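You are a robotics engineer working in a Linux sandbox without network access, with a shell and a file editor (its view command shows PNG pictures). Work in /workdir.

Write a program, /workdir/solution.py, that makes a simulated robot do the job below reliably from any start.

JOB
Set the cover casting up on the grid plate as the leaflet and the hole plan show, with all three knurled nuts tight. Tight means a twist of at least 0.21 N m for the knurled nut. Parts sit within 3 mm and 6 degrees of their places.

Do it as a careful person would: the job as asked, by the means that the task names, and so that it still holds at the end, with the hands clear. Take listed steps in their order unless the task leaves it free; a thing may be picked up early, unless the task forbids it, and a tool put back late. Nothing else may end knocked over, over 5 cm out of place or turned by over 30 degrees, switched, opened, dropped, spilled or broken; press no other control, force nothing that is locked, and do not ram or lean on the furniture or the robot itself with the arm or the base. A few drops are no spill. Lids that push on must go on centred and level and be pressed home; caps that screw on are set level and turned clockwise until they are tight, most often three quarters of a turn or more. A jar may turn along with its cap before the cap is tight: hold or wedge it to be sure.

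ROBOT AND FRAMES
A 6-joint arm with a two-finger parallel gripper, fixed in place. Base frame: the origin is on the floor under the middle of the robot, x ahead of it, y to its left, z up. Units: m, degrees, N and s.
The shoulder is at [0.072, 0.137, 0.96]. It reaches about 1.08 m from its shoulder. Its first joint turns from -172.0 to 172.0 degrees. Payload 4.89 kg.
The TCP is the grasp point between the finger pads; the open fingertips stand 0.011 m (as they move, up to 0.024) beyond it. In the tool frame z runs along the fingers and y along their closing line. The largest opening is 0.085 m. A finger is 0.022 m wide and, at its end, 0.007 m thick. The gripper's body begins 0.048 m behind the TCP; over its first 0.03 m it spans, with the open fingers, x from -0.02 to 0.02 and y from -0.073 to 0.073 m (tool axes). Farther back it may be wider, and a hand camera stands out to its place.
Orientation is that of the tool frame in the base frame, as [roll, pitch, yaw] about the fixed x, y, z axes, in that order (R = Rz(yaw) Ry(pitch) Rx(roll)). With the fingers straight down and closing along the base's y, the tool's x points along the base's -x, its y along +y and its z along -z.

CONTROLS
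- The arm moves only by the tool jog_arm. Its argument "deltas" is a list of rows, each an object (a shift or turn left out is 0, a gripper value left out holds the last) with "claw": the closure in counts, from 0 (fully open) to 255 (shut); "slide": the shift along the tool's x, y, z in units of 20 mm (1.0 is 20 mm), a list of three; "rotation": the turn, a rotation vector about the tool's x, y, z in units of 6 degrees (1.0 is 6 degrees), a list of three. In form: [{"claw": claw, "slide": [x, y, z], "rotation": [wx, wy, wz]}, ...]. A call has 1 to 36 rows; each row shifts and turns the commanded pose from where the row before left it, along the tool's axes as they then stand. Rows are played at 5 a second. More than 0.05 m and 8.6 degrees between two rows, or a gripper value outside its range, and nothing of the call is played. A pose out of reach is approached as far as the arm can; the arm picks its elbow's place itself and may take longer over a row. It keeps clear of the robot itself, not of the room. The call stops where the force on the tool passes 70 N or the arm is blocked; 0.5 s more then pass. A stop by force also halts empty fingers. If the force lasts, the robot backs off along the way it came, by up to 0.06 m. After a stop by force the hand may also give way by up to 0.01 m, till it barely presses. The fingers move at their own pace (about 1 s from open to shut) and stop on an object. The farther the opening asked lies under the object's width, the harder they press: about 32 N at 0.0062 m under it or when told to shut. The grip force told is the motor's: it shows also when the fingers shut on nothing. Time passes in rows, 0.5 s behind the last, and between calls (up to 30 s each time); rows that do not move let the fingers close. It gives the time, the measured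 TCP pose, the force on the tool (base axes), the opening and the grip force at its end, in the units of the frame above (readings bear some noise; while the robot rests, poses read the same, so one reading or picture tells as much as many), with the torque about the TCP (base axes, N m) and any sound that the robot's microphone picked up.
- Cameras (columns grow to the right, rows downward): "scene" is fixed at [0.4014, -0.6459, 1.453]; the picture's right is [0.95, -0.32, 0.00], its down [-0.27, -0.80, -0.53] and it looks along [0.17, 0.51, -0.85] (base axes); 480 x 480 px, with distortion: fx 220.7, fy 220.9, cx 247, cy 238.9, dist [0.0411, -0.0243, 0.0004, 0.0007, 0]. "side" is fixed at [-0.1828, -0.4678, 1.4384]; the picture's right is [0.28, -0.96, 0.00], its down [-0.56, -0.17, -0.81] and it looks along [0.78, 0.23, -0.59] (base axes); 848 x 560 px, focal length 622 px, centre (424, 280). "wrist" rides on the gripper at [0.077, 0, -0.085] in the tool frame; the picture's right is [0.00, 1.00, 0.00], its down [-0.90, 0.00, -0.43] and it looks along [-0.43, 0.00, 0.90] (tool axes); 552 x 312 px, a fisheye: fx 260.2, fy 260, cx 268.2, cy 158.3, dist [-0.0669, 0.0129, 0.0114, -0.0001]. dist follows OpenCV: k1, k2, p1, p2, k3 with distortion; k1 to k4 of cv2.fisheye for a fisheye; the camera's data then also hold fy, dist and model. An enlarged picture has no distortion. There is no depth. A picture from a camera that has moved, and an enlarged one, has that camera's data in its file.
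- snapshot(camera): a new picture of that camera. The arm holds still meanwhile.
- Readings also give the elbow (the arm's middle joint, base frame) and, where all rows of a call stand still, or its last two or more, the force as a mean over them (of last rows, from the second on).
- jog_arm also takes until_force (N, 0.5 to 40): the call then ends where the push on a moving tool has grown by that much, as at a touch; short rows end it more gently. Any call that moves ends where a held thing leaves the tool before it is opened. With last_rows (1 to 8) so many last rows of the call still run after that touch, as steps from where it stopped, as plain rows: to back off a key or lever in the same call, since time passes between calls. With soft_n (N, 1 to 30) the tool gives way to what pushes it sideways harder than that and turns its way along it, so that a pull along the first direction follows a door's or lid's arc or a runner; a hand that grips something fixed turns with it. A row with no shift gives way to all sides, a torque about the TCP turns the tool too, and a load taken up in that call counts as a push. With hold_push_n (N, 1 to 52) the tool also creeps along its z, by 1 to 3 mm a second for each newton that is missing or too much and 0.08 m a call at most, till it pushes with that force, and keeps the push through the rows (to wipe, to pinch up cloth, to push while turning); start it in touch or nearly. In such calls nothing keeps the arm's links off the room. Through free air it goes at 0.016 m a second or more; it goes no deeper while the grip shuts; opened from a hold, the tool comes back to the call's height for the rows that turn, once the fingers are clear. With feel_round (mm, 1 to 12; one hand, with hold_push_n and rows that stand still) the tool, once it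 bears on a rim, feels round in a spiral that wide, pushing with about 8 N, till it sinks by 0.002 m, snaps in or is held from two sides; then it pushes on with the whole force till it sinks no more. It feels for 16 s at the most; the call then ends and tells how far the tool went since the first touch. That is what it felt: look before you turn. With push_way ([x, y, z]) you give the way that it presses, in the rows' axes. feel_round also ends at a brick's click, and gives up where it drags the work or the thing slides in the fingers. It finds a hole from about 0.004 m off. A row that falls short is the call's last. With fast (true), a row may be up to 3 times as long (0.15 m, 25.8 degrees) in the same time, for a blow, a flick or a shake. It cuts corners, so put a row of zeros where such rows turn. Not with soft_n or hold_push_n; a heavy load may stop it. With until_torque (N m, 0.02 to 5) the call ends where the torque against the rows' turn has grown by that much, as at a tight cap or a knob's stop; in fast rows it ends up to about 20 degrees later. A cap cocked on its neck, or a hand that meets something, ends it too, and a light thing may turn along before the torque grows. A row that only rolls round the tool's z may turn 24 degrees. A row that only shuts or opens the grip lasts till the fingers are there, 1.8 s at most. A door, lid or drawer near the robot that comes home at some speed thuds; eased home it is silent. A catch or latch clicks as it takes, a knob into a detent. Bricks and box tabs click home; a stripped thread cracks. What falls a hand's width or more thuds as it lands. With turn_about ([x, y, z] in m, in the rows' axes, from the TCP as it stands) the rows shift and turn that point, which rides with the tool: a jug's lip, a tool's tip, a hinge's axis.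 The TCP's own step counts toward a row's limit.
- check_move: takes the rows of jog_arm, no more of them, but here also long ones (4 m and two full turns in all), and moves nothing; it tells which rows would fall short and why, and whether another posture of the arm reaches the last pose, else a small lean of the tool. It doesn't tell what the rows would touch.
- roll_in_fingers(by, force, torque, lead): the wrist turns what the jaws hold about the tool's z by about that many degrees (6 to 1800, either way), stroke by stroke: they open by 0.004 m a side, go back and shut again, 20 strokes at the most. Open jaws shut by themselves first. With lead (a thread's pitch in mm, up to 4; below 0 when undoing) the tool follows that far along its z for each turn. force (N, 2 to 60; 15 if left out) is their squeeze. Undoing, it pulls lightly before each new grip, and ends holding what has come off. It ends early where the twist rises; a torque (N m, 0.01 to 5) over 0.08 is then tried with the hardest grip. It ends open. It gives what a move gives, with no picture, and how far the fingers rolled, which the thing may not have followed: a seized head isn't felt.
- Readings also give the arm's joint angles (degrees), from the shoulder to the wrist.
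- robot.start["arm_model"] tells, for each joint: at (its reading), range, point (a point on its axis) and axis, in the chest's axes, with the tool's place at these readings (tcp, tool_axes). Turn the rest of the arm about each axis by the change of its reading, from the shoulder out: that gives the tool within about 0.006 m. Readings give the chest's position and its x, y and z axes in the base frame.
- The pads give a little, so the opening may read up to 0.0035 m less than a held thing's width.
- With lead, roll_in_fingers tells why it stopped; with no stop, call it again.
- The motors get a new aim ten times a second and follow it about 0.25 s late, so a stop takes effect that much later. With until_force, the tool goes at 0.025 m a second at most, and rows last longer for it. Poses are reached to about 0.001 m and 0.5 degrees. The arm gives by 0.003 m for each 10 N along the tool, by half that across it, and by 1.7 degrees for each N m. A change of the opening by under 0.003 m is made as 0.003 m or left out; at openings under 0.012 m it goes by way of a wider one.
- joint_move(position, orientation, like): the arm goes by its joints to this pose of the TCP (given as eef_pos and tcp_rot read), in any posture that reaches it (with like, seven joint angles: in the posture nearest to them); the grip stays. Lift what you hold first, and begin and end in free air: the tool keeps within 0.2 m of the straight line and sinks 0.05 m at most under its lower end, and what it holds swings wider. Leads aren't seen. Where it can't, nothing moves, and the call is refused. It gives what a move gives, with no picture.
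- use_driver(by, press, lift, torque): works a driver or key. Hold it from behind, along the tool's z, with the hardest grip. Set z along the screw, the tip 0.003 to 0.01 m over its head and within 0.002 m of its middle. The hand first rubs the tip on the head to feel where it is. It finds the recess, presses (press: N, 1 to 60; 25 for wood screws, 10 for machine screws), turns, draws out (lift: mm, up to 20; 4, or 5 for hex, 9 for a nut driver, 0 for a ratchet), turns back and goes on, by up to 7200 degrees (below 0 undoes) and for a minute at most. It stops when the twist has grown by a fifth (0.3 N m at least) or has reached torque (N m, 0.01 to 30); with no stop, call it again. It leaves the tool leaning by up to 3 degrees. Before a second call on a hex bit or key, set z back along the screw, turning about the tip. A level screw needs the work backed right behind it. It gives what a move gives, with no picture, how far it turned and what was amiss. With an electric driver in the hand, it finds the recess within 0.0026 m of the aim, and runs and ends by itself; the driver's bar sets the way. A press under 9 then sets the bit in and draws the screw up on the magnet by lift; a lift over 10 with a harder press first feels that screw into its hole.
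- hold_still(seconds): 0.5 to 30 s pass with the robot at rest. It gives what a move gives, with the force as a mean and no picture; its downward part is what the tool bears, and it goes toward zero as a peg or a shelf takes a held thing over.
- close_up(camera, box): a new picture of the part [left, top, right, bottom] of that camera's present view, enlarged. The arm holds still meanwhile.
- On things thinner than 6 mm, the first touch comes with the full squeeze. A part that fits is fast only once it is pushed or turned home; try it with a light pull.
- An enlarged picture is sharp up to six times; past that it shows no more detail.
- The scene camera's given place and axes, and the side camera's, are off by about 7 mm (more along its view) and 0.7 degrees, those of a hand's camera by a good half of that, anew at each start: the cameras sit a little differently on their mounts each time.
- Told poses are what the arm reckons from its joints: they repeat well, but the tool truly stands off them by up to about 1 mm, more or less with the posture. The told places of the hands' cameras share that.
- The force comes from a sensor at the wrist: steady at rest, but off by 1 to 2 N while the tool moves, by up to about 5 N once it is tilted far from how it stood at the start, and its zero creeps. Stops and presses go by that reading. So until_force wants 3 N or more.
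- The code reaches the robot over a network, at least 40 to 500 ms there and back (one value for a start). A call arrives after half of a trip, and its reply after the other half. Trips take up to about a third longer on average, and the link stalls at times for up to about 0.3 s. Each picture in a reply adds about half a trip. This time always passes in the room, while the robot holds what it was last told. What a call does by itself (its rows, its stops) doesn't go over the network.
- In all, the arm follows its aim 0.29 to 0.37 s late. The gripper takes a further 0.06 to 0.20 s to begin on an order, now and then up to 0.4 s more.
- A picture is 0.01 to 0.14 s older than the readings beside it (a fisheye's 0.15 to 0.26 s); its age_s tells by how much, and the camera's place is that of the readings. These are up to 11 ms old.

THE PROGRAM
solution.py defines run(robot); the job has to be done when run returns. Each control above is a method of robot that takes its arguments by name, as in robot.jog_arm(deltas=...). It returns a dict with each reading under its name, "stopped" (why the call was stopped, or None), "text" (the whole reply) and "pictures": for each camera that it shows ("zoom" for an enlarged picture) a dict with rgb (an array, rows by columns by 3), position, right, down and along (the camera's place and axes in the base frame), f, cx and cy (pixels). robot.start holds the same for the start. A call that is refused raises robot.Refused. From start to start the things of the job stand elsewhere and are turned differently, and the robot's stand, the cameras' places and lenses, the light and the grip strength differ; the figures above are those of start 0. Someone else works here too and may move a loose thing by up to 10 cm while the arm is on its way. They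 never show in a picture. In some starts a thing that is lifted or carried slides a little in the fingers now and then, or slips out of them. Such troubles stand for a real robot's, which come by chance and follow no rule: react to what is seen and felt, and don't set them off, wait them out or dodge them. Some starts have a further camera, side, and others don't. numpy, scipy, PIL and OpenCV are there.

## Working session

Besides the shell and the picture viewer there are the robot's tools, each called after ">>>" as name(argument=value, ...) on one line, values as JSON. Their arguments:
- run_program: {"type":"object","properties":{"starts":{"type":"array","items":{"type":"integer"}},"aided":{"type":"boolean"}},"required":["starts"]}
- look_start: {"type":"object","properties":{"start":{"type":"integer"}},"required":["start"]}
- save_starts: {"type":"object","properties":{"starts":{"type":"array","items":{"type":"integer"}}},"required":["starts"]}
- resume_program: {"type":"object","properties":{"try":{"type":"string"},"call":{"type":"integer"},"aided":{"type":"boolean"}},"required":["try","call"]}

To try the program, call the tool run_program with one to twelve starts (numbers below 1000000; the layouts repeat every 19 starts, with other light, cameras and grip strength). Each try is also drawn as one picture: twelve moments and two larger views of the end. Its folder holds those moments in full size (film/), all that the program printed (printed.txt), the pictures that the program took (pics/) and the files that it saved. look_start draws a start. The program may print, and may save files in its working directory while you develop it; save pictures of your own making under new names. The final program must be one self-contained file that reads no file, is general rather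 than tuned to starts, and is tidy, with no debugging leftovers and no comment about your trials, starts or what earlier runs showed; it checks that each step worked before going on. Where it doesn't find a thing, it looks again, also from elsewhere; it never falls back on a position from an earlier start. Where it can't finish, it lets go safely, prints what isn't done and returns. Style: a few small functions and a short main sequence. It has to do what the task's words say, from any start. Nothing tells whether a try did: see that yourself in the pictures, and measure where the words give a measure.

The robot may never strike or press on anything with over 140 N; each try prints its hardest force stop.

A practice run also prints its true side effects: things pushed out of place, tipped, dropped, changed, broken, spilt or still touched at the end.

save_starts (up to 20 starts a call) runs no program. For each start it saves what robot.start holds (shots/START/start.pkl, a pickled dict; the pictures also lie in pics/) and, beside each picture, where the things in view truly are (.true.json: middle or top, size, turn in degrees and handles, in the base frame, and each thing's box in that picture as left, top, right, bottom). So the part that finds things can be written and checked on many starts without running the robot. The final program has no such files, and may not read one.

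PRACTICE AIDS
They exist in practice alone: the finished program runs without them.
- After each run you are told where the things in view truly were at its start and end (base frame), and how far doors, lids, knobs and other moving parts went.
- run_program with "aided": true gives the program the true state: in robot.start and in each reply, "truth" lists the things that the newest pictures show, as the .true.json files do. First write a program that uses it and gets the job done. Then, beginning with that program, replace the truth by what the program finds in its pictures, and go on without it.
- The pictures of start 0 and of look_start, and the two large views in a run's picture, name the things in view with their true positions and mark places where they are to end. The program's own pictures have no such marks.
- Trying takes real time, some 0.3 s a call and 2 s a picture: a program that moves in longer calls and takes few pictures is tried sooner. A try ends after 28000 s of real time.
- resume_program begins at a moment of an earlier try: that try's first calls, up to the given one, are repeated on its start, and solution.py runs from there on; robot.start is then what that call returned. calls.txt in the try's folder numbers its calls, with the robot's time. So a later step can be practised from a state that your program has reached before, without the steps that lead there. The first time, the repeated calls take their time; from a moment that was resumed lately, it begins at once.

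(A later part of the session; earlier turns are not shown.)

```bash
cd /workdir/dev; wc -l p*.py; cat p9_job.py
```

```text
   84 p1_geometry.py
  139 p2_shapes.py
  128 p3_arm.py
  129 p4_view.py
  137 p5_fit.py
   90 p6_plate.py
  269 p7_bench.py
  192 p8_grips.py
  276 p9_job.py
 1444 total


# ---------------------------------------------------------------- the job

# The set-up sheet's steps: the part, its hole, and its height (mm) and turn on the plate.
STEPS = ([("button", name, -12, 0) for name in ("C1", "E1", "D3")]
         + [("dowel", name, -12, 0) for name in ("C3", "E2")]
         + [("heel", name, -12, 0) for name in ("A1", "G1", "D5")]
         + [("casting", "D2", 20, 0)]
         + [("clamp", name, 30, yaw) for name, yaw in zip(STUDS, (0, 180, -90))]
         + [("washer", name, 42, 0) for name in STUDS]
         + [("nut", name, 49, 0) for name in STUDS]
         + [("ball", "G5", -12, 0)])
# How far above its seat a part first meets its hole, pin or stud.
ENTRY = {"casting": 15 * MM, "clamp": 28 * MM, "washer": 16 * MM, "nut": 9 * MM, **dict.fromkeys(PEGS, 12 * MM)}
NUT_TORQUE = 0.35   # N m, well over the 0.21 asked for
NUT_LEAD = 1.25     # mm
NUT_RUN = 2160      # degrees from the stud's end to the washer
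ATTEMPTS = 7


class Job:
    """Looking, fetching and setting down."""

    def __init__(self, robot):
        self.arm = Arm(robot)
        self.eye = Eye(self.arm)
        self.bench = None
        self.held = self.in_hand = None   # the thing in the fingers, and its pose in the tool's frame
        self.off_centre = []              # how far along the closing line the camera saw held things

    # ---- looking

    def get_bearings(self):
        """Finds the plate, the camera's true seat and everything on the bench."""
        plate, close = find_plate(self.arm, self.eye), []
        for yaw, lean in ((80, 0), (0, 20), (-80, 0)):
            attitude = fingers_down(heading(plate[:3, 1]) + yaw) @ turn(y=lean)
            self.arm.move(self.arm.within_reach(self.eye.aimed(plate[:3, 3], 0.26, attitude)))
            close.append(self.eye.shoot(plate[:3, 3], 0.13))
        set_white(self.eye, close[1], plate)
        self.bench = Bench(solve_mount(self.eye, plate, close), self.eye)
        wide = self.overview()
        self.bench = Bench(solve_mount(self.eye, self.bench.plate, close + wide[1:-1]), self.eye)
        self.bench.take_stock(wide)

    def overview(self, attempt=0):
        """Pictures of the whole bench from a row of places high above it; each attempt has its own row."""
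        plate, views = self.bench.plate, []
        way = np.sign(apply(inverse(plate), self.arm.pose[:3, 3])[0]) or 1
        for x in way * np.linspace(0.42, -0.42, 5 + attempt % 2):
            pose = plate @ shift(x, (-0.013, -0.013, 0.047, -0.06)[attempt % 4], 0.29) @ fingers_down(90)
            self.travel(self.arm.within_reach(pose), 0.085)
            views.append(self.eye.shoot(apply(plate, [x, -0.03, 0]), 0.27))
        return views

    def look_at(self, thing):
        return self.eye.shoot(thing.middle, thing.shape.radius + 0.035)

    def is_home(self, thing, side=None):
        """Looks whether a part sits at its place: from where the hand is, or from that side of it."""
        if side is not None:
            attitude = fingers_down(heading(self.bench.plate[:3, 1]) + side)
            self.travel(self.arm.within_reach(self.eye.aimed(thing.middle, 0.24, attitude)))
        pose, quality = refit(thing.kind, thing.pose, [self.look_at(thing)])
        return quality > 0.45 and alike(pose, thing.pose, 2.2 * MM, 4)

    # ---- moving

    def travel(self, goal, opening=None):
        """Goes up, across clear of the studs and the cards, and down to the goal."""
        plate, room = self.bench.plate, Room(self.arm, self.bench, without=self.held)
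        load = apply(self.in_hand, self.held.shape.corners) if self.held else [[0, 0, 0.025]]
        for lift, draw in ((0.075, 0.0), (0.075, 0.07), (0.13, 0.12), (0.22, 0.15)):
            ends = [raised(pose, max(plate[2, 3] + lift - apply(pose, load)[:, 2].min(), 0)) for pose in (self.arm.pose, goal)]
            drawn = [shift(*-np.clip(apply(inverse(plate), pose[:3, 3])[1] + 0.05, 0, draw) * plate[:3, 1]) @ pose for pose in ends]
            way = [self.arm.within_reach(pose) for pose in (ends[0], *(drawn if draw else []), ends[1])]
            if all(room.clearance(pose, max(opening or 0, self.arm.opening)) > 0.5 * MM
                   and room.tree.query(apply(pose, load))[0].min() > 5 * MM for pose in self.arm.path(way, 0.02)[1:]):
                self.arm.move(*way, stride=0.025 if self.held else 0.045, opening=opening)
                if not alike(self.arm.pose, goal, 5 * MM, 2):
                    self.arm.move(goal)
                return
        raise Trouble("no clear way was found")

    def pick(self, plan):
        """Looks at the part from just above it; takes it if it lies as was thought, and tells whether it did."""
        thing, grip = plan.thing, plan.grip
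        approach = inverse(thing.pose) @ plan.take @ shift(y=-np.median(self.off_centre or [0]))
        try:
            self.travel(raised(plan.take, 0.07), grip.width + PLAY)
            if not self.bench.recognise(thing, self.look_at(thing)):
                return False
            self.close_on(thing.pose @ approach, grip.width)
        except Trouble:
            self.bench.failures.append(plan.take)
            raise
        self.held, self.in_hand = thing, inverse(grip.pose)
        return True

    def close_on(self, take, width):
        """Feels down to a part, grips it and lifts it a little; sets it back if it begins to slip."""
        self.arm.move(raised(take, 0.045))
        if not self.arm.feel_to(take, 5, stride=4 * MM):
            self.arm.set_opening(0)
        if not self.arm.grips(width):
            raise Trouble("the fingers did not get round it")
        if self.arm.jog(self.arm.rows([raised(self.arm.pose, 0.03)], 0.01) + PAUSE) or not self.arm.grips(width):
            if self.arm.gripping:
                self.arm.feel_to(take, 4, stride=4 * MM)
            raise Trouble("it slipped from the fingers")

    def see_load(self, pushed):
        """Finds how the part now sits in the fingers, where a push may have pitched it; gives the picture."""
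        hand = self.arm.pose
        view = self.eye.shoot(apply(hand @ self.in_hand, [0, 0, 0]), self.held.shape.radius + 0.04)
        pose, quality = fit_held(self.held.kind, hand @ self.in_hand, view, (-14, -7, 7, 14) if pushed else ())
        if quality < 0.4 or not self.arm.gripping:
            raise Trouble(f"the {self.held.kind} is not in the fingers as it was")
        self.held.pose, self.in_hand = pose, inverse(hand) @ pose
        return view

    def line_up(self, plan, again):
        """Holds the part over its place and sees how both truly stand; gives the tool's pose with the part home."""
        kind, gripped = self.held.kind, inverse(plan.grip.pose)
        self.travel(raised(plan.put, ENTRY[kind] + (0.022 if kind in PEGS else 0.014)))
        plate, _ = self.bench.plate_seen(self.see_load(again))
        self.off_centre.append(apply(self.in_hand, self.held.shape.middle)[1] - apply(gripped, self.held.shape.middle)[1])
        return plate @ inverse(self.bench.plate) @ plan.put @ gripped @ inverse(self.in_hand)

    def seat(self, home, entry):
        """Lowers the part home, feeling round for the hole if it lands on a rim; tells whether it got there."""
        self.arm.move(raised(home, entry + 4 * MM))
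        self.arm.feel_to(raised(home, -2.5 * MM), 8)
        if self.arm.pose[2, 3] - home[2, 3] > 0.4 * entry and self.arm.gripping:
            self.arm.jog([{"slide": [0, 0, 0]}] * 5, hold_push_n=10, feel_round=4, push_way=(-self.arm.pose[2, :3]).tolist())
        return self.arm.pose[2, 3] - home[2, 3] < 0.4 * entry

    def screw_down(self, home, entry):
        """Sets a nut on its stud and tightens it; tells whether that worked."""
        if np.linalg.norm(self.in_hand[:2, 3]) > 3.5 * MM or angle(self.in_hand[:3, 2], -UP) > 4:
            raise Trouble("the nut has slid in the fingers")
        self.arm.move(raised(home, entry + 4 * MM))
        self.arm.feel_to(home, 4, stride=1 * MM)
        return self.arm.gripping and self.tighten()

    def tighten(self):
        """Turns a nut from its stud's end until it is tight; turns it back if it binds early."""
        rolled, stopped = self.arm.roll(2 * NUT_RUN, force=20, torque=NUT_TORQUE, lead=NUT_LEAD)
        if "torque asked" in stopped and rolled > 0.75 * NUT_RUN:
            return True
        self.arm.roll(-rolled - 720, force=30, lead=-NUT_LEAD)
        return False

    def let_go(self, width, rise=0.05):
        self.arm.set_opening(max(width + PLAY, self.arm.opening))
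        self.held = None
        self.arm.move(raised(self.arm.pose, rise), stride=0.015)

    def put_down(self, tool):
        """Lowers the held part until the bench bears it."""
        self.travel(raised(tool, 0.02))
        self.arm.feel_to(raised(tool, -4 * MM), 4)
        self.held.pose = tool @ self.in_hand
        self.let_go(self.arm.opening + 2 * MM, rise=0.075)

    def put_home(self, plan):
        """Sets the held part in its place, lets go and checks that it sits there."""
        thing = self.held
        for attempt in range(3):
            if (self.screw_down if thing.kind == "nut" else self.seat)(self.line_up(plan, attempt > 0), ENTRY[thing.kind]):
                break
            if not self.arm.gripping:
                raise Trouble(f"the {thing.kind} left the fingers")
        else:
            self.bench.failures.append(plan.put)
            raise Trouble(f"the {thing.kind} does not go home")
        self.let_go(plan.grip.width)
        thing.pose = plan.put @ inverse(plan.grip.pose)
        if not any(self.is_home(thing, side) for side in (None, -50, 50)):
            raise Trouble(f"the {thing.kind} does not sit in its place")
        thing.loose = False
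        self.bench.note_screens()

    def free_hand(self):
        """Lays down whatever the hand holds, on an open spot if it has been carried."""
        if self.held and self.arm.gripping:
            self.arm.move(raised(self.arm.pose, 0.035), stride=0.01)
            room, grip = Room(self.arm, self.bench, without=self.held), Grip(inverse(self.in_hand), self.arm.opening, 0)
            tools = (room.best_spin(self.held.kind, spot, grip)[1] for spot in self.bench.open_spots(self.held, self.held.stance))
            tool = next((tool for tool in tools if tool is not None), None)
            if tool is not None:
                self.put_down(tool)
        if self.arm.gripping:
            self.let_go(self.arm.opening)
        self.held = None

    def drag_free(self, kind):
        """Slides a part of that kind to where it can be gripped, with the shut fingers pressed on its top."""
        for thing in self.bench.wanted(kind):
            plan = plan_drag(self.arm, self.bench, thing)
            if plan:
                press, slide = plan
                approach = inverse(thing.pose) @ press
                self.travel(raised(press, 0.07), 0.02)
                if self.bench.recognise(thing, self.look_at(thing)):
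                    self.arm.move(raised(thing.pose @ approach, 0.03), opening=0)
                    self.arm.feel_to(raised(thing.pose @ approach, -4 * MM), 3)
                    self.arm.jog(self.arm.rows([slide @ self.arm.pose], 3 * MM) + PAUSE, hold_push_n=5)
                    self.arm.move(raised(self.arm.pose, 0.075), stride=0.015)
                    thing.pose = slide @ thing.pose
                return
        raise Trouble(f"there is no room to grip the {kind}")

    def fetch(self, kind, goal):
        """Picks up the handiest part of a kind, first moving it or its neighbours if no grip would serve."""
        for _ in range(8):
            if not self.bench.wanted(kind):
                raise Trouble(f"no {kind} was found")
            plans = (plan_move(self.arm, self.bench, thing, goal, upright_grips(kind)) for thing in self.bench.wanted(kind))
            direct = min(filter(None, plans), key=lambda plan: plan.cost, default=None)
            plan = direct or next(filter(None, ways_round(self.arm, self.bench, kind, goal)), None)
            if plan is None:
                self.drag_free(kind)
            elif self.pick(plan):
                if direct:
                    return plan
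                self.put_down(plan.put)
        raise Trouble(f"the {kind} could not be brought to hand")

    def has_dropped_home(self, thing, side):
        """Looks whether a lost part has dropped into its place; a nut that has caught on its stud is tightened there."""
        if thing.kind != "nut":
            return self.is_home(thing, side)
        caught, grip = raised(thing.pose, NUT_RUN / 360 * NUT_LEAD * MM), upright_grips("nut")[0]
        if not self.is_home(Thing("nut", caught), side):
            return False
        take = caught @ turn(z=90) @ grip.pose
        self.travel(raised(take, 0.045), grip.width + PLAY)
        if self.arm.feel_to(take, 5, stride=4 * MM) or not self.tighten():
            raise Trouble("the nut on the stud could not be tightened")
        self.let_go(grip.width)
        return True

    def install(self, kind, name, height, yaw):
        """Does one step of the sheet, starting over with a new look round whenever something goes wrong."""
        goal = self.bench.plate @ shift(*np.multiply([*grid_place(name).values(), height], MM)) @ turn(z=yaw)
        placed = Thing(kind, goal)
        for attempt in range(ATTEMPTS):
            try:
                if attempt:
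                    self.free_hand()
                    if placed not in self.bench.things and self.has_dropped_home(placed, side=30 * (-1) ** attempt):
                        self.bench.things.append(placed)
                    self.bench.take_stock(self.overview(attempt), lost=kind)
                if placed not in self.bench.things:
                    self.put_home(self.fetch(kind, goal))
                return
            except Trouble as trouble:
                print(f"{kind} for {name}: {trouble}")
        raise Trouble(f"the {kind} could not be set at {name}")


def run(robot):
    job, to_do = Job(robot), list(STEPS)
    try:
        job.get_bearings()
        while to_do:
            job.install(*to_do[0])
            to_do.pop(0)
        print("The casting is set up and its three nuts are tight.")
    except (Trouble, robot.Refused) as trouble:
        print(f"Stopped: {trouble}. Not done:", ", ".join(f"{kind} at {name}" for kind, name, *_ in to_do))
    with suppress(Trouble, robot.Refused):
        job.free_hand()
        job.arm.move(job.arm.within_reach(raised(job.arm.pose, 0.12)))
```

```bash
cd /workdir/dev; cat build.py; cat p1_geometry.py p2_shapes.py p3_arm.py
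```

```text
import glob,sys
s="".join(open(f).read() for f in sorted(glob.glob("/workdir/dev/p[0-9]*_*.py")))
if sys.argv[1]!="final": s+=open("/workdir/dev/tail.py").read()
for extra in sys.argv[2:]: s+=open(extra).read()
compile(s,"solution.py","exec"); open("/workdir/solution.py","w").write(s); print(len(s.splitlines()),"lines")
"""Sets the cover casting up on the grid plate, as the set-up sheet and the hole plan show.

Everything is found with the wrist camera, by fitting the parts' known shapes to its pictures.
Poses are 4x4 matrices in the base frame; lengths are in metres and angles in degrees.
"""
from contextlib import suppress
from dataclasses import dataclass, field
from functools import cache, cached_property
from itertools import product

import cv2
import numpy as np
from scipy.spatial import ConvexHull, cKDTree
from scipy.spatial.transform import Rotation

MM = 0.001
UP = np.array([0.0, 0.0, 1.0])


class Trouble(Exception):
    """A step did not work out."""


# ---------------------------------------------------------------- poses

def frame(rotation=np.eye(3), position=(0, 0, 0)):
    pose = np.eye(4)
    pose[:3, :3], pose[:3, 3] = rotation, position
    return pose


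def shift(x=0.0, y=0.0, z=0.0):
    return frame(position=(x, y, z))


def turn(x=0.0, y=0.0, z=0.0):
    return frame(Rotation.from_rotvec([x, y, z], degrees=True).as_matrix())


def nudge(step):
    """The pose of a small step: three shifts in mm and a rotation vector in degrees."""
    return frame(cv2.Rodrigues(np.radians(step[3:6]))[0], np.multiply(step[:3], MM))


def inverse(pose):
    return frame(pose[:3, :3].T, -pose[:3, :3].T @ pose[:3, 3])


def apply(pose, points):
    return np.asarray(points) @ pose[:3, :3].T + pose[:3, 3]


def raised(pose, height):
    return shift(z=height) @ pose


def unit(vectors):
    return vectors / (np.linalg.norm(vectors, axis=-1, keepdims=True) + 1e-12)


def rotation_vector(pose):
    return Rotation.from_matrix(pose[:3, :3]).as_rotvec(degrees=True)


def heading(vector):
    return np.degrees(np.arctan2(vector[1], vector[0]))


def angle(a, b):
    return np.degrees(np.arccos(np.clip(unit(np.asarray(a)) @ unit(np.asarray(b)), -1, 1)))


def wrapped(degrees):
    return (degrees + 180) % 360 - 180


def alike(a, b, distance, degrees):
    return np.linalg.norm((a - b)[:3, 3]) < distance and np.linalg.norm(rotation_vector(inverse(a) @ b)) < degrees


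def fingers_down(yaw):
    """The tool pointing down, with its camera looking out along the given heading."""
    return turn(z=yaw) @ turn(y=180)


# ---------------------------------------------------------------- shapes (given in mm)

def ring(radius, z, x=0, y=0):
    steps = np.radians(np.arange(0, 360, 10))
    return np.column_stack([x + radius * np.cos(steps), y + radius * np.sin(steps), np.full(36, z)]) * MM


def lathe(*profile, x=0, y=0):
    """A convex turned piece, from (height, radius) pairs."""
    return np.vstack([ring(radius, z, x, y) for z, radius in profile])


def block(xs, ys, zs):
    return np.array(list(product(xs, ys, zs))) * MM


@dataclass
class Shape:
    """What a thing looks like and the room it takes, as convex pieces."""
    colour: str
    pieces: list                                 # of that colour
    blinds: list = field(default_factory=list)   # of other looks, hiding some of the outline
    bulk: list = field(default_factory=list)     # only in the way
    holes: list = field(default_factory=list)    # rims of dark holes and of flat faces;
    rims: list = field(default_factory=list)     # each shows from the side on which it runs anticlockwise
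    shiny: bool = False                          # its sides mirror the bench, so that only its top shows

    @cached_property
    def solids(self):
        return [piece for piece in self.pieces + self.blinds + self.bulk if np.ptp(piece, axis=0).min() > 0]

    @cached_property
    def corners(self):
        return np.vstack(self.solids)

    @cached_property
    def middle(self):
        return (self.corners.min(0) + self.corners.max(0)) / 2

    @cached_property
    def radius(self):
        return np.linalg.norm(self.corners - self.middle, axis=1).max()

    @cached_property
    def core(self):
        """A box just inside the first piece."""
        return np.array([[self.solids[0].min(0) + MM, self.solids[0].max(0) - MM]])

    @cached_property
    def faces(self):
        return [ConvexHull(piece).equations for piece in self.solids]

    @cached_property
    def skin(self):
        """Points all over the surface, for clearance checks."""
        clouds = []
        for piece in self.solids:
            cell = np.clip(np.ptp(piece, axis=0).max() / 50, 2.5 * MM, 8 * MM)
            for a, b, c in piece[ConvexHull(piece).simplices]:
                shares = np.linspace(0, 1, int(np.linalg.norm([b - a, c - a, c - b], axis=1).max() / cell * 1.5) + 2)
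                s, t = (grid.reshape(-1, 1) for grid in np.meshgrid(shares, shares))
                points = a + s * (1 - t) * (b - a) + s * t * (c - a)
                clouds.append((np.round(points / cell), points))
        cells, points = (np.vstack(column) for column in zip(*clouds))
        outermost = np.argsort(-np.linalg.norm(points - self.middle, axis=1))
        return points[outermost][np.unique(cells[outermost], axis=0, return_index=True)[1]]


PITCH = 40
PLATE_HEIGHT = 22 * MM
STUDS = ("B1", "F1", "D4")
HOLES = [column + row for column in "ABCDEFG" for row in "12345" if column + row not in STUDS]


def grid_place(name):
    """Where a hole of the plan lies on the plate, in mm."""
    return dict(x=(ord(name[0]) - ord("D")) * PITCH, y=(int(name[1]) - 3) * PITCH)


def card(width):
    """A card that leans back over its foot."""
    face, foot = (np.vstack([block((-width / 2, width / 2), (y,), (z,)) for y, z in ((0, 0), end)])
                  for end in ((150, 260), (190, 0)))
    return Shape("pale", [np.vstack([face, face + [0, MM, 0]]), foot], bulk=[np.vstack([face, foot])])


def rounded_square(half, corner, *heights):
    centres = product((corner - half, half - corner), repeat=2)
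    return np.vstack([ring(corner, z, x, y) for x, y in centres for z in heights])


SPIGOT = lathe((0, 4.6), (1.5, 5.5), (12, 5.5))
BALL = lathe(*[(45 - 8 * np.cos(a), 8 * np.sin(a)) for a in np.radians(np.arange(10, 180, 20))])
RIB = np.vstack([block((19,), (-2, 2), (10, 25)), block((42,), (-2, 2), (10,))])
SHAPES = {
    "plate": Shape("pale", [], holes=[ring(6, 0, **grid_place(name)) for name in HOLES],
                   bulk=[block((-145, 145), (-105, 105), (-22, 0))]
                   + [block((145 * side, 166 * side), (-11, 11), (-22, -17)) for side in (-1, 1)]
                   + [lathe((-17, 5), (-14, 5), x=156 * side) for side in (-1, 1)]
                   + [lathe((0, 7.5), (6, 7.5), **grid_place(name)) for name in STUDS]
                   + [lathe((0, 4), (58, 4), **grid_place(name)) for name in STUDS]),
    "sheet": card(420),
    "plan": card(300),
    "rack": Shape("pale", [block((-80, 80), (-85, 85), (18,))], bulk=[block((-80, 80), (-85, 85), (0, 18))]),
    "holder": Shape("navy", [block((-70, 70), (-22, 22), (0, 3)), block((-68, 68), (-7, 7), (3, 12))]),
    "casting": Shape("pale", [rounded_square(53, 9, 10)],
                     bulk=[rounded_square(53, 9, 0, 10), lathe((10, 20), (32, 20))] + [apply(turn(z=yaw), RIB) for yaw in (45, 180, 270)],
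                     holes=[ring(5.8, 10, -40, 40), ring(5.8, 10, 40, 0), ring(13, 32)]),
    "washer": Shape("pale", [lathe((0, 11.7), (7, 11.7))], rims=[ring(11.3, 7), ring(5.25, 7)], shiny=True),
    "clamp": Shape("dark", [np.vstack([block((-51, 26), (-11, 11), (0, 12)), block((47,), (-11, 11), (0, 5))])],
                   holes=[ring(4.8, 12), ring(4.6, 12, x=-40), ring(4.8, 0)[::-1], ring(4.6, 0, x=-40)[::-1]]),
    "nut": Shape("brass", [lathe((0, 9), (5, 9)), lathe((5, 14.4), (18, 14.4))],
                 holes=[ring(4.3, 18)], rims=[ring(4.3, 0)[::-1], ring(9, 0)[::-1]]),
    "button": Shape("dark", [SPIGOT, lathe((12, 9.5), (12.5, 10), (31, 10), (32, 9))],
                    rims=[ring(9, 32), ring(4.6, 0)[::-1], ring(9.5, 12)[::-1]]),
    "dowel": Shape("brass", [SPIGOT, lathe((12, 8.5), (12.5, 9), (27.5, 9), (28, 8.5)), lathe((28, 5), (41, 5), (47, 2.3))]),
    "heel": Shape("blue", [SPIGOT, lathe((12, 8.5), (12.5, 9), (41.5, 9), (42, 8.5)), lathe((42, 3.5), (45.5, 3.5), (48, 2))]),
    "ball": Shape("red", [SPIGOT, lathe((12, 8.5), (12.5, 9), (26, 9), (29.5, 3.5)), lathe((29, 3.5), (38, 3.5))], blinds=[BALL]),
}


def tip_depth(opening):
    """How far the fingertips stand beyond the TCP."""
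    return np.sqrt(0.057 ** 2 - (opening / 2 - 0.005) ** 2) - 0.0328


def hand_boxes(opening):
    """The hand as boxes [low corner, high corner] in the tool frame; the camera comes last."""
    half, tip = opening / 2 / MM, tip_depth(opening) / MM
    finger = [((-11, half, tip - 38), (11, half + 7.5, tip)),
              ((-8, half, tip - 38), (8, half + 13.5, tip - 4)),
              ((-14, half, tip - 55), (14, half + 32, tip - 37)),
              ((-20, half * 0.6, -92), (20, max(half + 32, 66), tip - 50))]
    mirrored = [((x0, -y1, z0), (x1, -y0, z1)) for (x0, y0, z0), (x1, y1, z1) in finger]
    body = [((-20, -42, -92), (20, 42, -48)), ((-38, -38, -200), (38, 38, -88)),
            ((-57, -16, -122), (-30, 16, -78)), ((30, -14, -125), (99, 14, -78))]
    return np.array(finger + mirrored + body) * MM


# ---------------------------------------------------------------- the arm

PAUSE = [{"slide": [0, 0, 0]}] * 2


class Arm:
    """Straight moves to absolute poses, and what the arm can reach."""

    def __init__(self, robot):
        self.robot, self.reading = robot, robot.start
        model = robot.start["arm_model"]
        points = np.array(model["point"]) + robot.start["chest position"]
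        across = np.array(model["axis"][1])
        self.shoulder = points[0]
        self.side_step = (points[5] - points[0]) @ across
        self.links = [np.linalg.norm(np.cross(points[b] - points[a], across)) for a, b in ((1, 3), (3, 4))]
        self.wrist_link = np.linalg.norm(np.cross(points[6] - points[5], model["axis"][6]))
        self.hand_length = (np.array(model["tcp"]) - model["point"][5]) @ np.array(model["axis"][6])

    @property
    def pose(self):
        rotation = Rotation.from_euler("xyz", self.reading["tcp_rot"], degrees=True)
        return frame(rotation.as_matrix(), self.reading["eef_pos"])

    @property
    def opening(self):
        return self.reading["gripper_width"]

    @property
    def gripping(self):
        return self.reading["grip_force"] > 5 and self.opening > 3 * MM

    def grips(self, width):
        return self.gripping and -4.5 * MM < self.opening - width < 2 * MM

    def posture(self, pose):
        """The base and tool joint angles and the places of the wrist's joints; None out of reach."""
        outer = pose[:3, 3] - self.hand_length * pose[:3, 2]
        radius = np.linalg.norm((outer - self.shoulder)[:2])
        if radius < 2 * self.side_step:
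            return None
        base = heading(outer - self.shoulder) - np.degrees(np.arcsin(self.side_step / radius))
        ahead, across = turn(z=base)[:3, :2].T
        link = np.cross(pose[:3, 2], across)
        if np.linalg.norm(link) < 0.4:
            return None
        link = unit(link)
        inner = outer - self.wrist_link * link
        span = inner - self.shoulder - self.side_step * across
        roll = heading([-link @ pose[:3, 0], link @ pose[:3, 1]])
        if span @ ahead < 0.24 or np.linalg.norm(span) > sum(self.links) - 0.015:
            return None
        return base, roll, np.array([outer, inner, inner - self.side_step * across])

    def reaches(self, pose):
        posture = self.posture(pose)
        return posture is not None and abs(posture[1]) < 165

    def within_reach(self, pose):
        """The pose, drawn toward the arm's working range if it lies outside."""
        for _ in range(40):
            if self.posture(pose) is None:
                out = (pose[:3, 3] - self.shoulder)[:2]
                pose = shift(*unit(out) * np.sign(0.6 - np.linalg.norm(out)) * 0.01) @ pose
        return pose

    def lean_and_yaw(self, pose):
        """Splits a pose into its lean from upright and a yaw that the tool's joint can follow."""
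        lean = unit(np.cross(-UP, pose[:3, 2])) * angle(-UP, pose[:3, 2])
        yaw = heading(-(turn(*-lean) @ pose)[:3, 0])
        bearing = heading(pose[:3, 3] - self.shoulder)
        base, roll = (self.posture(pose) or (bearing - 12, wrapped(bearing - 12 - yaw)))[:2]
        return np.r_[lean, base - roll + wrapped(yaw - base + roll)]

    def path(self, poses, stride=0.045):
        """The poses, with as many between them as the rows of a move need."""
        path = [poses[0]]
        for start, goal in zip(poses, poses[1:]):
            way, a, b = (goal - start)[:3, 3], self.lean_and_yaw(start), self.lean_and_yaw(goal)
            swing = np.linalg.norm(b[:3] - a[:3]) + abs(b[3] - a[3])
            count = int(max(np.linalg.norm(way) / stride, swing / 8)) + 1
            for share in np.arange(1, count + 1) / count:
                mix = a + share * (b - a)
                path.append(shift(*start[:3, 3] + share * way) @ turn(*mix[:3]) @ fingers_down(mix[3]))
        return path

    def rows(self, poses, stride):
        path = self.path([self.pose, *poses], stride)
        steps = [inverse(a) @ b for a, b in zip(path, path[1:])]
        return [{"slide": (step[:3, 3] / 0.02).tolist(), "rotation": (rotation_vector(step) / 6).tolist()} for step in steps]

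    def jog(self, rows, **options):
        """Plays the rows, and tells why they were stopped, if they were."""
        for first in range(0, len(rows), 36):
            self.reading = self.robot.jog_arm(deltas=rows[first:first + 36], **options)
            if self.reading["stopped"]:
                return self.reading["stopped"]
        return None

    def move(self, *poses, stride=0.045, opening=None):
        """Moves through free air by way of the poses, and comes to rest at the last."""
        rows = self.rows(poses, stride) + PAUSE
        if opening is not None:
            rows[0]["claw"] = claw_counts(opening)
        stopped = self.jog(rows)
        if stopped or not alike(self.pose, poses[-1], 0.015, 4):
            raise Trouble(stopped or "a move fell short")

    def feel_to(self, pose, force, stride=1.5 * MM):
        """Moves slowly toward the pose; tells whether a touch ended the move."""
        return self.jog(self.rows([pose], stride) + PAUSE, until_force=force) is not None

    def roll(self, degrees, **options):
        """Turns what the fingers are round by up to that much; gives how far it went and why it stopped."""
        rolled, stopped = 0, ""
        while not stopped and rolled < abs(degrees) - 30:
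            self.reading = self.robot.roll_in_fingers(by=float(np.sign(degrees) * min(abs(degrees) - rolled, 1800)), **options)
            rolled, stopped = rolled + max(abs(self.reading["fingers rolled"]), 90), self.reading["stopped"] or ""
        return rolled, stopped

    def set_opening(self, opening):
        self.jog([{"claw": claw_counts(opening)}])


def claw_counts(opening):
    return int(np.interp(opening, [0, 0.0103, 0.0423, 0.0644, 0.085], [255, 224, 128, 64, 0]))
```

```bash
cd /workdir/dev; cat p4_view.py p5_fit.py p6_plate.py
```

```text
# ---------------------------------------------------------------- pictures

class View:
    """An undistorted picture of the wrist camera, with the place it was taken from."""

    def __init__(self, picture, eye):
        self.raw, self.eye, self.f = picture["rgb"], eye, picture["f"]
        self.centre = np.array([picture["cx"], picture["cy"]]) - 0.5
        self.told = camera_pose(picture)
        self.hand, self.opening = self.told @ inverse(eye.mount), eye.arm.opening

    @property
    def pose(self):
        return self.told @ self.eye.correction

    def project(self, points, pose=None):
        pose = self.pose if pose is None else pose
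        local = (points - pose[:3, 3]) @ pose[:3, :3]
        return self.f * local[..., :2] / np.maximum(local[..., 2:], 0.01) + self.centre

    def at_height(self, pixels, height):
        """Where the rays of the pixels meet a level plane."""
        flat = (np.asarray(pixels, float) - self.centre) / self.f
        rays = np.concatenate([flat, np.ones_like(flat[..., :1])], -1) @ self.pose[:3, :3].T
        return self.pose[:3, 3] + rays * (height - self.pose[2, 3]) / np.minimum(rays[..., 2:], -0.02)

    def pixel_size(self, point):
        return max((point - self.pose[:3, 3]) @ self.pose[:3, 2], 0.05) / self.f

    def has_near(self, point, radius):
        """Whether the picture may show anything within that radius of the point."""
        half = np.array(self.raw.shape[1::-1]) / 2
        return (abs(self.project(point) - half) < half + radius / self.pixel_size(point)).all()

    def shows(self, points, against_hand=False):
        """Which points are in the picture, not hidden, and (if so asked) not seen against the hand."""
        pixels = self.project(points)
        shown = ((pixels > 3) & (pixels < np.array(self.raw.shape[1::-1]) - 4)).all(-1)
        hand = self.hand, hand_boxes(self.opening)[:-1], np.inf if against_hand else 0.98
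        for pose, boxes, share in [hand] + [(thing.pose, thing.shape.core, 1) for thing in self.eye.screens]:
            origin = (self.pose[:3, 3] - pose[:3, 3]) @ pose[:3, :3]
            cuts = (boxes - origin) / ((points - self.pose[:3, 3]) @ pose[:3, :3] + 1e-9)[:, None, None]
            enter, leave = cuts.min(-2).max(-1), cuts.max(-2).min(-1)
            shown &= ~((enter < leave) & (enter > 0) & (enter < share)).any(-1)
        return shown

    def cover(self, pieces, margin=1):
        """A mask of the pixels that these convex pieces take."""
        mask = np.zeros(self.raw.shape[:2], np.uint8)
        for piece in pieces:
            cv2.fillConvexPoly(mask, cv2.convexHull(np.round(self.project(piece)).astype(np.int32)), 1)
        return cv2.dilate(mask, np.ones((2 * margin + 1,) * 2, np.uint8)).astype(np.float32)

    @cached_property
    def clear(self):
        """1 where the picture shows the room, 0 where it shows the hand."""
        boxes = hand_boxes(self.opening)[:9]
        return 1 - self.cover([apply(self.hand, list(product(*box.T))) for box in boxes], 3)

    @cached_property
    def rgb(self):
        return cv2.GaussianBlur(self.raw.astype(np.float32), None, 0.7) * self.eye.balance

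    @cached_property
    def grey(self):
        return self.rgb.mean(2)

    @cached_property
    def colours(self):
        """For each colour of the job's things, how much each pixel looks like it (0 to 1)."""
        red, green, blue = np.log(self.rgb + 10).transpose(2, 0, 1)
        warm, gold, cold = red - green, green - blue, blue - red
        neutral = ramp(abs(cold), 0.27, 0.13) * ramp(abs(gold - warm), 0.25, 0.15)
        wood = ramp(abs(cold + 0.36), 0.2, 0.13) * ramp(abs(gold - warm), 0.18, 0.1) * ramp(self.grey, 35, 50)
        plenty = (wood > 0.5).mean() > 0.08
        level = np.median(self.grey[wood > 0.5]) if plenty else 0.5 * np.percentile(self.grey, 80)
        bright = ramp(self.grey / level, 0.95, 1.25)
        black = ramp(self.grey / level, 0.5, 0.3) * ramp(abs(gold - warm), 0.25, 0.15) * ramp(cold, 0.27, 0.13)
        return {"wood": wood, "pale": neutral * bright, "dark": np.maximum(neutral * (1 - bright), black),
                "brass": ramp(gold - warm, 0.1, 0.26) * ramp(-cold, 0.05, 0.2), "red": ramp(warm - gold, 0.2, 0.5),
                "blue": ramp(cold, -0.05, 0.25) * ramp(-warm, 0.0, 0.14),
                "navy": ramp(cold, 0.05, 0.25) * ramp(-warm, 0.25, 0.15)}


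def ramp(values, none, full):
    return np.clip((values - none) / (full - none), 0, 1)


def camera_pose(picture):
    axes = np.column_stack([picture["right"], picture["down"], picture["along"]])
    return frame(Rotation.from_matrix(axes).as_matrix(), picture["position"])


def sample(image, pixels, outside=0.0):
    """The image's values at an array of pixel places."""
    flat = np.clip(pixels, -9, 9999).reshape(-1, 2).astype(np.float32)
    padded = np.concatenate([flat, np.zeros((-len(flat) % 512, 2), np.float32)]).reshape(-1, 512, 2)
    values = cv2.remap(image, padded, None, cv2.INTER_LINEAR, borderValue=(outside,) * 4)
    return values.reshape(-1, *image.shape[2:])[:len(flat)].reshape(pixels.shape[:-1] + image.shape[2:])


class Eye:
    """The wrist camera: how it sits on the hand, and enlarged pictures of places in the room."""

    def __init__(self, arm):
        self.arm, self.lens = arm, arm.robot.start["pictures"]["wrist"]
        self.mount = inverse(arm.pose) @ camera_pose(self.lens)
        self.correction = np.eye(4)
        self.balance = np.ones(3, np.float32)
        self.screens = []   # known things that hide others

    def shoot(self, point, radius):
        """A picture of about that radius round the point."""
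        local = apply(inverse(self.arm.pose @ self.mount), point)
        off_axis = np.radians(angle(local, UP))
        spread = off_axis * (1 + self.lens["dist"][0] * off_axis ** 2)
        middle = self.lens["f"] * spread * unit(local[:2]) + [self.lens["cx"], self.lens["cy"]]
        half = self.lens["f"] * np.arctan(radius / np.linalg.norm(local)) * 0.95
        size = np.array(self.lens["rgb"].shape[1::-1])
        low, high = np.clip(middle - half, 0, size - 40), np.clip(middle + half, 40, size)
        reply = self.arm.robot.close_up(camera="wrist", box=[int(edge) for edge in (*low, *high)])
        return View(reply["pictures"]["zoom"], self)

    def aimed(self, point, distance, attitude):
        """The tool pose of that attitude which has the point on the camera's axis."""
        seen = apply(attitude @ self.mount, [0, 0, distance]) - attitude[:3, 3]
        return frame(attitude[:3, :3], point - seen)


# ---------------------------------------------------------------- fitting shapes to pictures

SIDE, HOLE, FACE = range(3)   # the sorts of edge


def rim(points, view, spacing):
    """Evenly spread points of a convex piece's outline, their outward normals in the picture, and its polygon."""
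    pixels = view.project(points)
    order = cv2.convexHull(pixels.astype(np.float32), returnPoints=False).ravel()
    order = np.append(order, order[0])
    sides = np.diff(pixels[order], axis=0)
    walked = np.append(0, np.cumsum(np.linalg.norm(sides, axis=1)))
    stops = np.linspace(0, walked[-1], int(np.clip(walked[-1] / spacing, 12, 150)), endpoint=False) + 1e-6
    normals = unit(sides)[:, ::-1] * [1, -1]
    spread = np.column_stack([np.interp(stops, walked, axis) for axis in points[order].T])
    side = np.clip(np.searchsorted(walked, stops) - 1, 0, len(sides) - 1)
    return spread, normals[side], (normals, (normals * pixels[order[:-1]]).sum(1))


def outline(shape, pose, view, spacing=1.5 * MM):
    """The edges of a shape: points, their normals in the picture, and their sorts."""
    size = view.pixel_size(apply(pose, shape.middle))
    spacing = max(spacing / size, 2)
    pieces = [apply(pose, piece) for piece in shape.pieces + shape.blinds]
    if shape.shiny:
        pieces = [piece[piece[:, 2] > piece[:, 2].max() - 0.4 * np.ptp(piece[:, 2])] for piece in pieces]
    solids = [rim(piece, view, spacing) for piece in pieces]
    found = [(np.zeros((0, 3)), np.zeros((0, 2)), np.zeros(0, int))]
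    for (points, normals, _), sort in zip(solids, [SIDE] * len(shape.pieces) + [FACE] * len(shape.blinds)):
        probes = view.project(points) + normals * (0.5 + 0.5 * MM / size)
        free = np.ones(len(points), bool)
        for _, _, polygon in solids:
            free &= (probes @ polygon[0].T > polygon[1]).any(1)
        found.append((points[free], normals[free], np.full(free.sum(), sort)))
    for circle, sort in zip(shape.holes + shape.rims, [HOLE] * len(shape.holes) + [FACE] * len(shape.rims)):
        if angle(np.sign(circle[1, 1] - circle[0, 1]) * pose[:3, 2], view.pose[:3, 3] - pose[:3, 3]) < 70:
            points, normals, _ = rim(apply(pose, circle), view, spacing)
            found.append((points, -normals, np.full(len(points), sort)))
    return [np.concatenate(column) for column in zip(*found)]


@dataclass
class Edges:
    """Points of a shape (in its own frame) and the picture's edges that were found for them."""
    view: View
    points: np.ndarray
    normals: np.ndarray
    pixels: np.ndarray
    sorts: np.ndarray
    pixel_size: float
    sought: int

    def misses(self, pose, camera=None, swell=np.zeros(3)):
        """How far off the edges are, in units of their noise, if each sort is seen swollen by so many mm."""
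        gaps = self.view.project(apply(pose, self.points), camera) - self.pixels
        return ((gaps * self.normals).sum(1) * self.pixel_size / MM + swell[self.sorts]) / (0.35 * self.pixel_size / MM + 0.1)


def find_edges(shape, pose, view, search):
    """Looks across the outline for the step from the shape's colour to something else."""
    points, normals, sorts = outline(shape, pose, view)
    shown = view.shows(points, against_hand=shape.colour == "dark")
    points, normals, sorts = points[shown], normals[shown], sorts[shown, None]
    size = view.pixel_size(apply(pose, shape.middle))
    reach, gap = int(search / size + 2.5), int(max(1.1 * MM / size, 2))
    pixels = view.project(points)
    if len(points) == 0:
        return Edges(view, points, normals, pixels, sorts[:, 0], size, 0)
    lines = pixels[:, None] + np.arange(-reach - gap, reach + gap + 1)[:, None] * normals[:, None]
    rgb, like = sample(view.rgb, lines), sample(view.colours[shape.colour], lines)
    step = (rgb[:, :-2] - rgb[:, 2:])[:, gap - 1:gap + 2 * reach]
    into_hole = np.maximum(step.mean(2), 0) * np.sqrt(3)
    plausible = {"pale": 0.4, "dark": 0.4 * (step.mean(2) < 0)}.get(shape.colour, 0)
    trust = np.clip(2 * (like[:, :-2 * gap] - like[:, 2 * gap:]), plausible * like[:, :-2 * gap], 1)
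    strength = np.where(sorts == HOLE, into_hole, np.linalg.norm(step, axis=2) * np.where(sorts == SIDE, trust, 1))
    strength *= np.exp(-0.5 * (np.arange(-reach, reach + 1) / reach) ** 2)
    best = strength[:, 1:-1].argmax(1) + 1
    before, peak, after = (strength[np.arange(len(best)), best + k] for k in (-1, 0, 1))
    good = (peak > 5) & (peak >= before) & (peak >= after)
    offset = best - reach + 0.5 * (after - before) / np.maximum(2 * peak - before - after, 1e-6)
    return Edges(view, apply(inverse(pose), points[good]), normals[good], (pixels + offset[:, None] * normals)[good],
                 sorts[good, 0], size, len(points))


def robust_step(misses, step, slack, spread, worth=40):
    """The step that explains the edges best, with outliers set aside and slack as its prior."""
    for _ in range(4):
        errors = misses(step)
        slopes = np.column_stack([(misses(step + 0.01 * axis) - errors) / 0.01 for axis in np.eye(len(step))])
        weights = min(1, worth / max(len(errors), 1)) / (1 + (errors / spread) ** 2)
        normal = slopes.T @ (slopes * weights[:, None]) + np.diag(1 / slack ** 2)
        step = step - np.linalg.solve(normal, slopes.T @ (errors * weights) + step / slack ** 2)
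    return step


def fit(shape, pose, views, slack, search=4 * MM, axes=np.eye(4)):
    """Refines a pose; slack is how far it may be off (mm, degrees) along and about the given axes,
    and, if it goes on, by how much the three sorts of edge may be seen swollen.

    Returns the pose and the share of its outline that the pictures bear out.
    """
    views = [view for view in views if view.has_near(apply(pose, shape.middle), shape.radius)] or views[:1]
    pivot = frame(axes[:3, :3], apply(pose, shape.middle))
    rest = inverse(pivot) @ pose
    step, slack = np.zeros(len(slack)), np.array(slack, float)
    for reach, spread in ((search, 8), (search * 0.7, 5), (search * 0.4, 3), (1 * MM, 1.5), (0.7 * MM, 1.5)):
        edges = [find_edges(shape, pivot @ nudge(step) @ rest, view, reach) for view in views]

        def misses(trial):
            moved = pivot @ nudge(trial) @ rest
            return np.concatenate([edge.misses(moved, swell=np.append(trial[6:], [0, 0, 0])) for edge in edges])

        step = robust_step(misses, step, slack, spread)
    return pivot @ nudge(step) @ rest, (abs(misses(step)) < 3).sum() / max(sum(edge.sought for edge in edges), 20)


def match(shape, pose, views, images, cell, span):
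    """Slides a shape over a level grid of places; gives the best likeness (0 to 1) and its pose."""
    steps = np.arange(-span, span + 1) * cell
    offsets = np.array([(x, y, 0) for x in steps for y in steps])
    contrast, seen, full = np.zeros(len(offsets)), np.zeros(len(offsets)), 1
    for view, like in zip(views, images):
        if not view.has_near(apply(pose, shape.middle), shape.radius + span * cell):
            continue
        points, normals, sorts = outline(shape, pose, view, spacing=shape.radius / 6)
        points, normals = points[sorts == SIDE], normals[sorts == SIDE] * cell / view.pixel_size(apply(pose, shape.middle))
        if len(points) == 0 or not view.shows(np.vstack([points + corner for corner in offsets[[0, span, -1]]])).any():
            continue
        pixels = view.project(points + offsets[:, None])
        clear = sample(view.clear, pixels)
        for depth in (0.75, 2):
            contrast += (clear * (sample(like, pixels - depth * normals) - sample(like, pixels + depth * normals))).sum(1) / 2
        seen, full = seen + clear.sum(1), max(full, len(points))
    scores = contrast / np.maximum(seen, 0.7 * full)
    return scores.max(), shift(*offsets[scores.argmax()]) @ pose


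# ---------------------------------------------------------------- the plate, and the camera's seat on the hand

USUAL_BENCH = 0.74


def level_grid(centre, cell, columns, rows):
    """A grid of points in the xy plane of a pose."""
    xs, ys = (np.arange(-count, count + 1) * cell for count in (columns, rows))
    return apply(centre, np.stack(np.broadcast_arrays(xs[None], ys[:, None], 0.0), -1))


def dark_spots(view, height):
    """The places of hole-sized dark spots on a level plane."""
    plane = level_grid(shift(*view.at_height(view.centre, height)), 2 * MM, 300, 300)
    flat = sample(view.grey, view.project(plane))
    around = cv2.medianBlur(np.minimum(flat, 255).astype(np.uint8), 13) + np.float32(8)
    darkness = 1 - cv2.GaussianBlur(flat, None, 1.2) / around
    return plane[(darkness == cv2.dilate(darkness, np.ones((9, 9)))) & (darkness > 0.25) & (around > 70)]


def plate_in(view):
    """The rough pose of the grid plate, or of the plate turned about, if the view shows its holes."""
    spots = dark_spots(view, USUAL_BENCH + PLATE_HEIGHT)
    tree, pattern = cKDTree(spots), np.array([hole.mean(0) for hole in SHAPES["plate"].holes])
    best, most = None, 22
    for a, b in tree.query_pairs(2.3 * PITCH * MM):
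        for way in (spots[b] - spots[a], spots[a] - spots[b]):
            scale = np.linalg.norm(way) / (2 * PITCH * MM)
            if scale < 0.85:
                continue
            middle, origin = (spots[a] + spots[b]) / 2, view.pose[:3, 3]
            gaps, _ = tree.query(apply(shift(*middle) @ turn(z=heading(way)), pattern * scale))
            count = np.exp(-(gaps / 0.008) ** 2).sum()
            if count > most:
                best, most = shift(*origin + (middle - origin) / scale) @ turn(z=heading(way)), count
    return best


def plate_fitted(view):
    """The pose of the plate from one close view; the studs tell which way round it lies."""
    rough = plate_in(view)
    if rough is None:
        return None
    fits = [fit(SHAPES["plate"], rough @ turn(z=half), [view], (5, 5, 10, 0.5, 0.5, 3), 5 * MM) for half in (0, 180)]
    pose, quality = max(fits, key=lambda result: result[1])
    return pose if quality > 0.6 else None


def find_plate(arm, eye):
    """Looks round from above until the plate is seen, then from close by."""
    base = arm.posture(arm.pose)[0]
    for radius, bearing in product((0.5, 0.65), sorted([base, -80, -45, -10, 25, 60], key=lambda b: abs(b - base))):
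        pose = shift(*arm.shoulder[:2]) @ turn(z=bearing) @ shift(radius, arm.side_step, USUAL_BENCH + 0.38) @ fingers_down(0)
        arm.move(pose)
        rough = plate_in(eye.shoot(apply(pose @ eye.mount, [0, 0, 0.5]), 0.45))
        if rough is not None:
            ahead = rough[:3, 1] * np.sign(rough[:3, 1] @ (rough[:3, 3] - arm.shoulder))
            arm.move(arm.within_reach(eye.aimed(rough[:3, 3], 0.33, fingers_down(heading(ahead)))))
            plate = plate_fitted(eye.shoot(rough[:3, 3], 0.18))
            if plate is not None:
                return plate
    raise Trouble("the grid plate was not found")


def solve_mount(eye, plate, views):
    """Finds the camera's true seat and the plate's pose from views of its holes."""
    step, slack = np.zeros(12), np.array([9, 9, 9, 0.1, 0.1, 3] + [4, 4, 4, 0.5, 0.5, 0.5])
    plate = shift(*plate[:3, 3]) @ turn(z=heading(plate[:3, 0]))
    own = [fit(SHAPES["plate"], plate, [view], (9, 9, 9, 0.5, 0.5, 1), 6 * MM)[0] for view in views]
    edges = [find_edges(SHAPES["plate"], pose, view, 1 * MM) for pose, view in zip(own, views)]

    def misses(trial):
        return np.concatenate([edge.misses(plate @ nudge(trial), edge.view.told @ nudge(trial[6:])) for edge in edges])

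    for spread in (30, 5, 2):
        step = robust_step(misses, step, slack, spread, worth=2000)
    if np.median(abs(misses(step))) > 1.5:
        raise Trouble("the views of the plate do not agree")
    eye.correction = nudge(step[6:])
    return plate @ nudge(step)


def set_white(eye, view, plate):
    """Takes the bare plate for grey."""
    colours = sample(view.raw.astype(np.float32), view.project(level_grid(plate, 5 * MM, 26, 18))).reshape(-1, 3)
    colours = colours[(colours.min(1) > 90) & (colours.max(1) < 248)]
    if len(colours) > 50:
        eye.balance = np.median(colours.mean(1, keepdims=True) / colours, axis=0)
```

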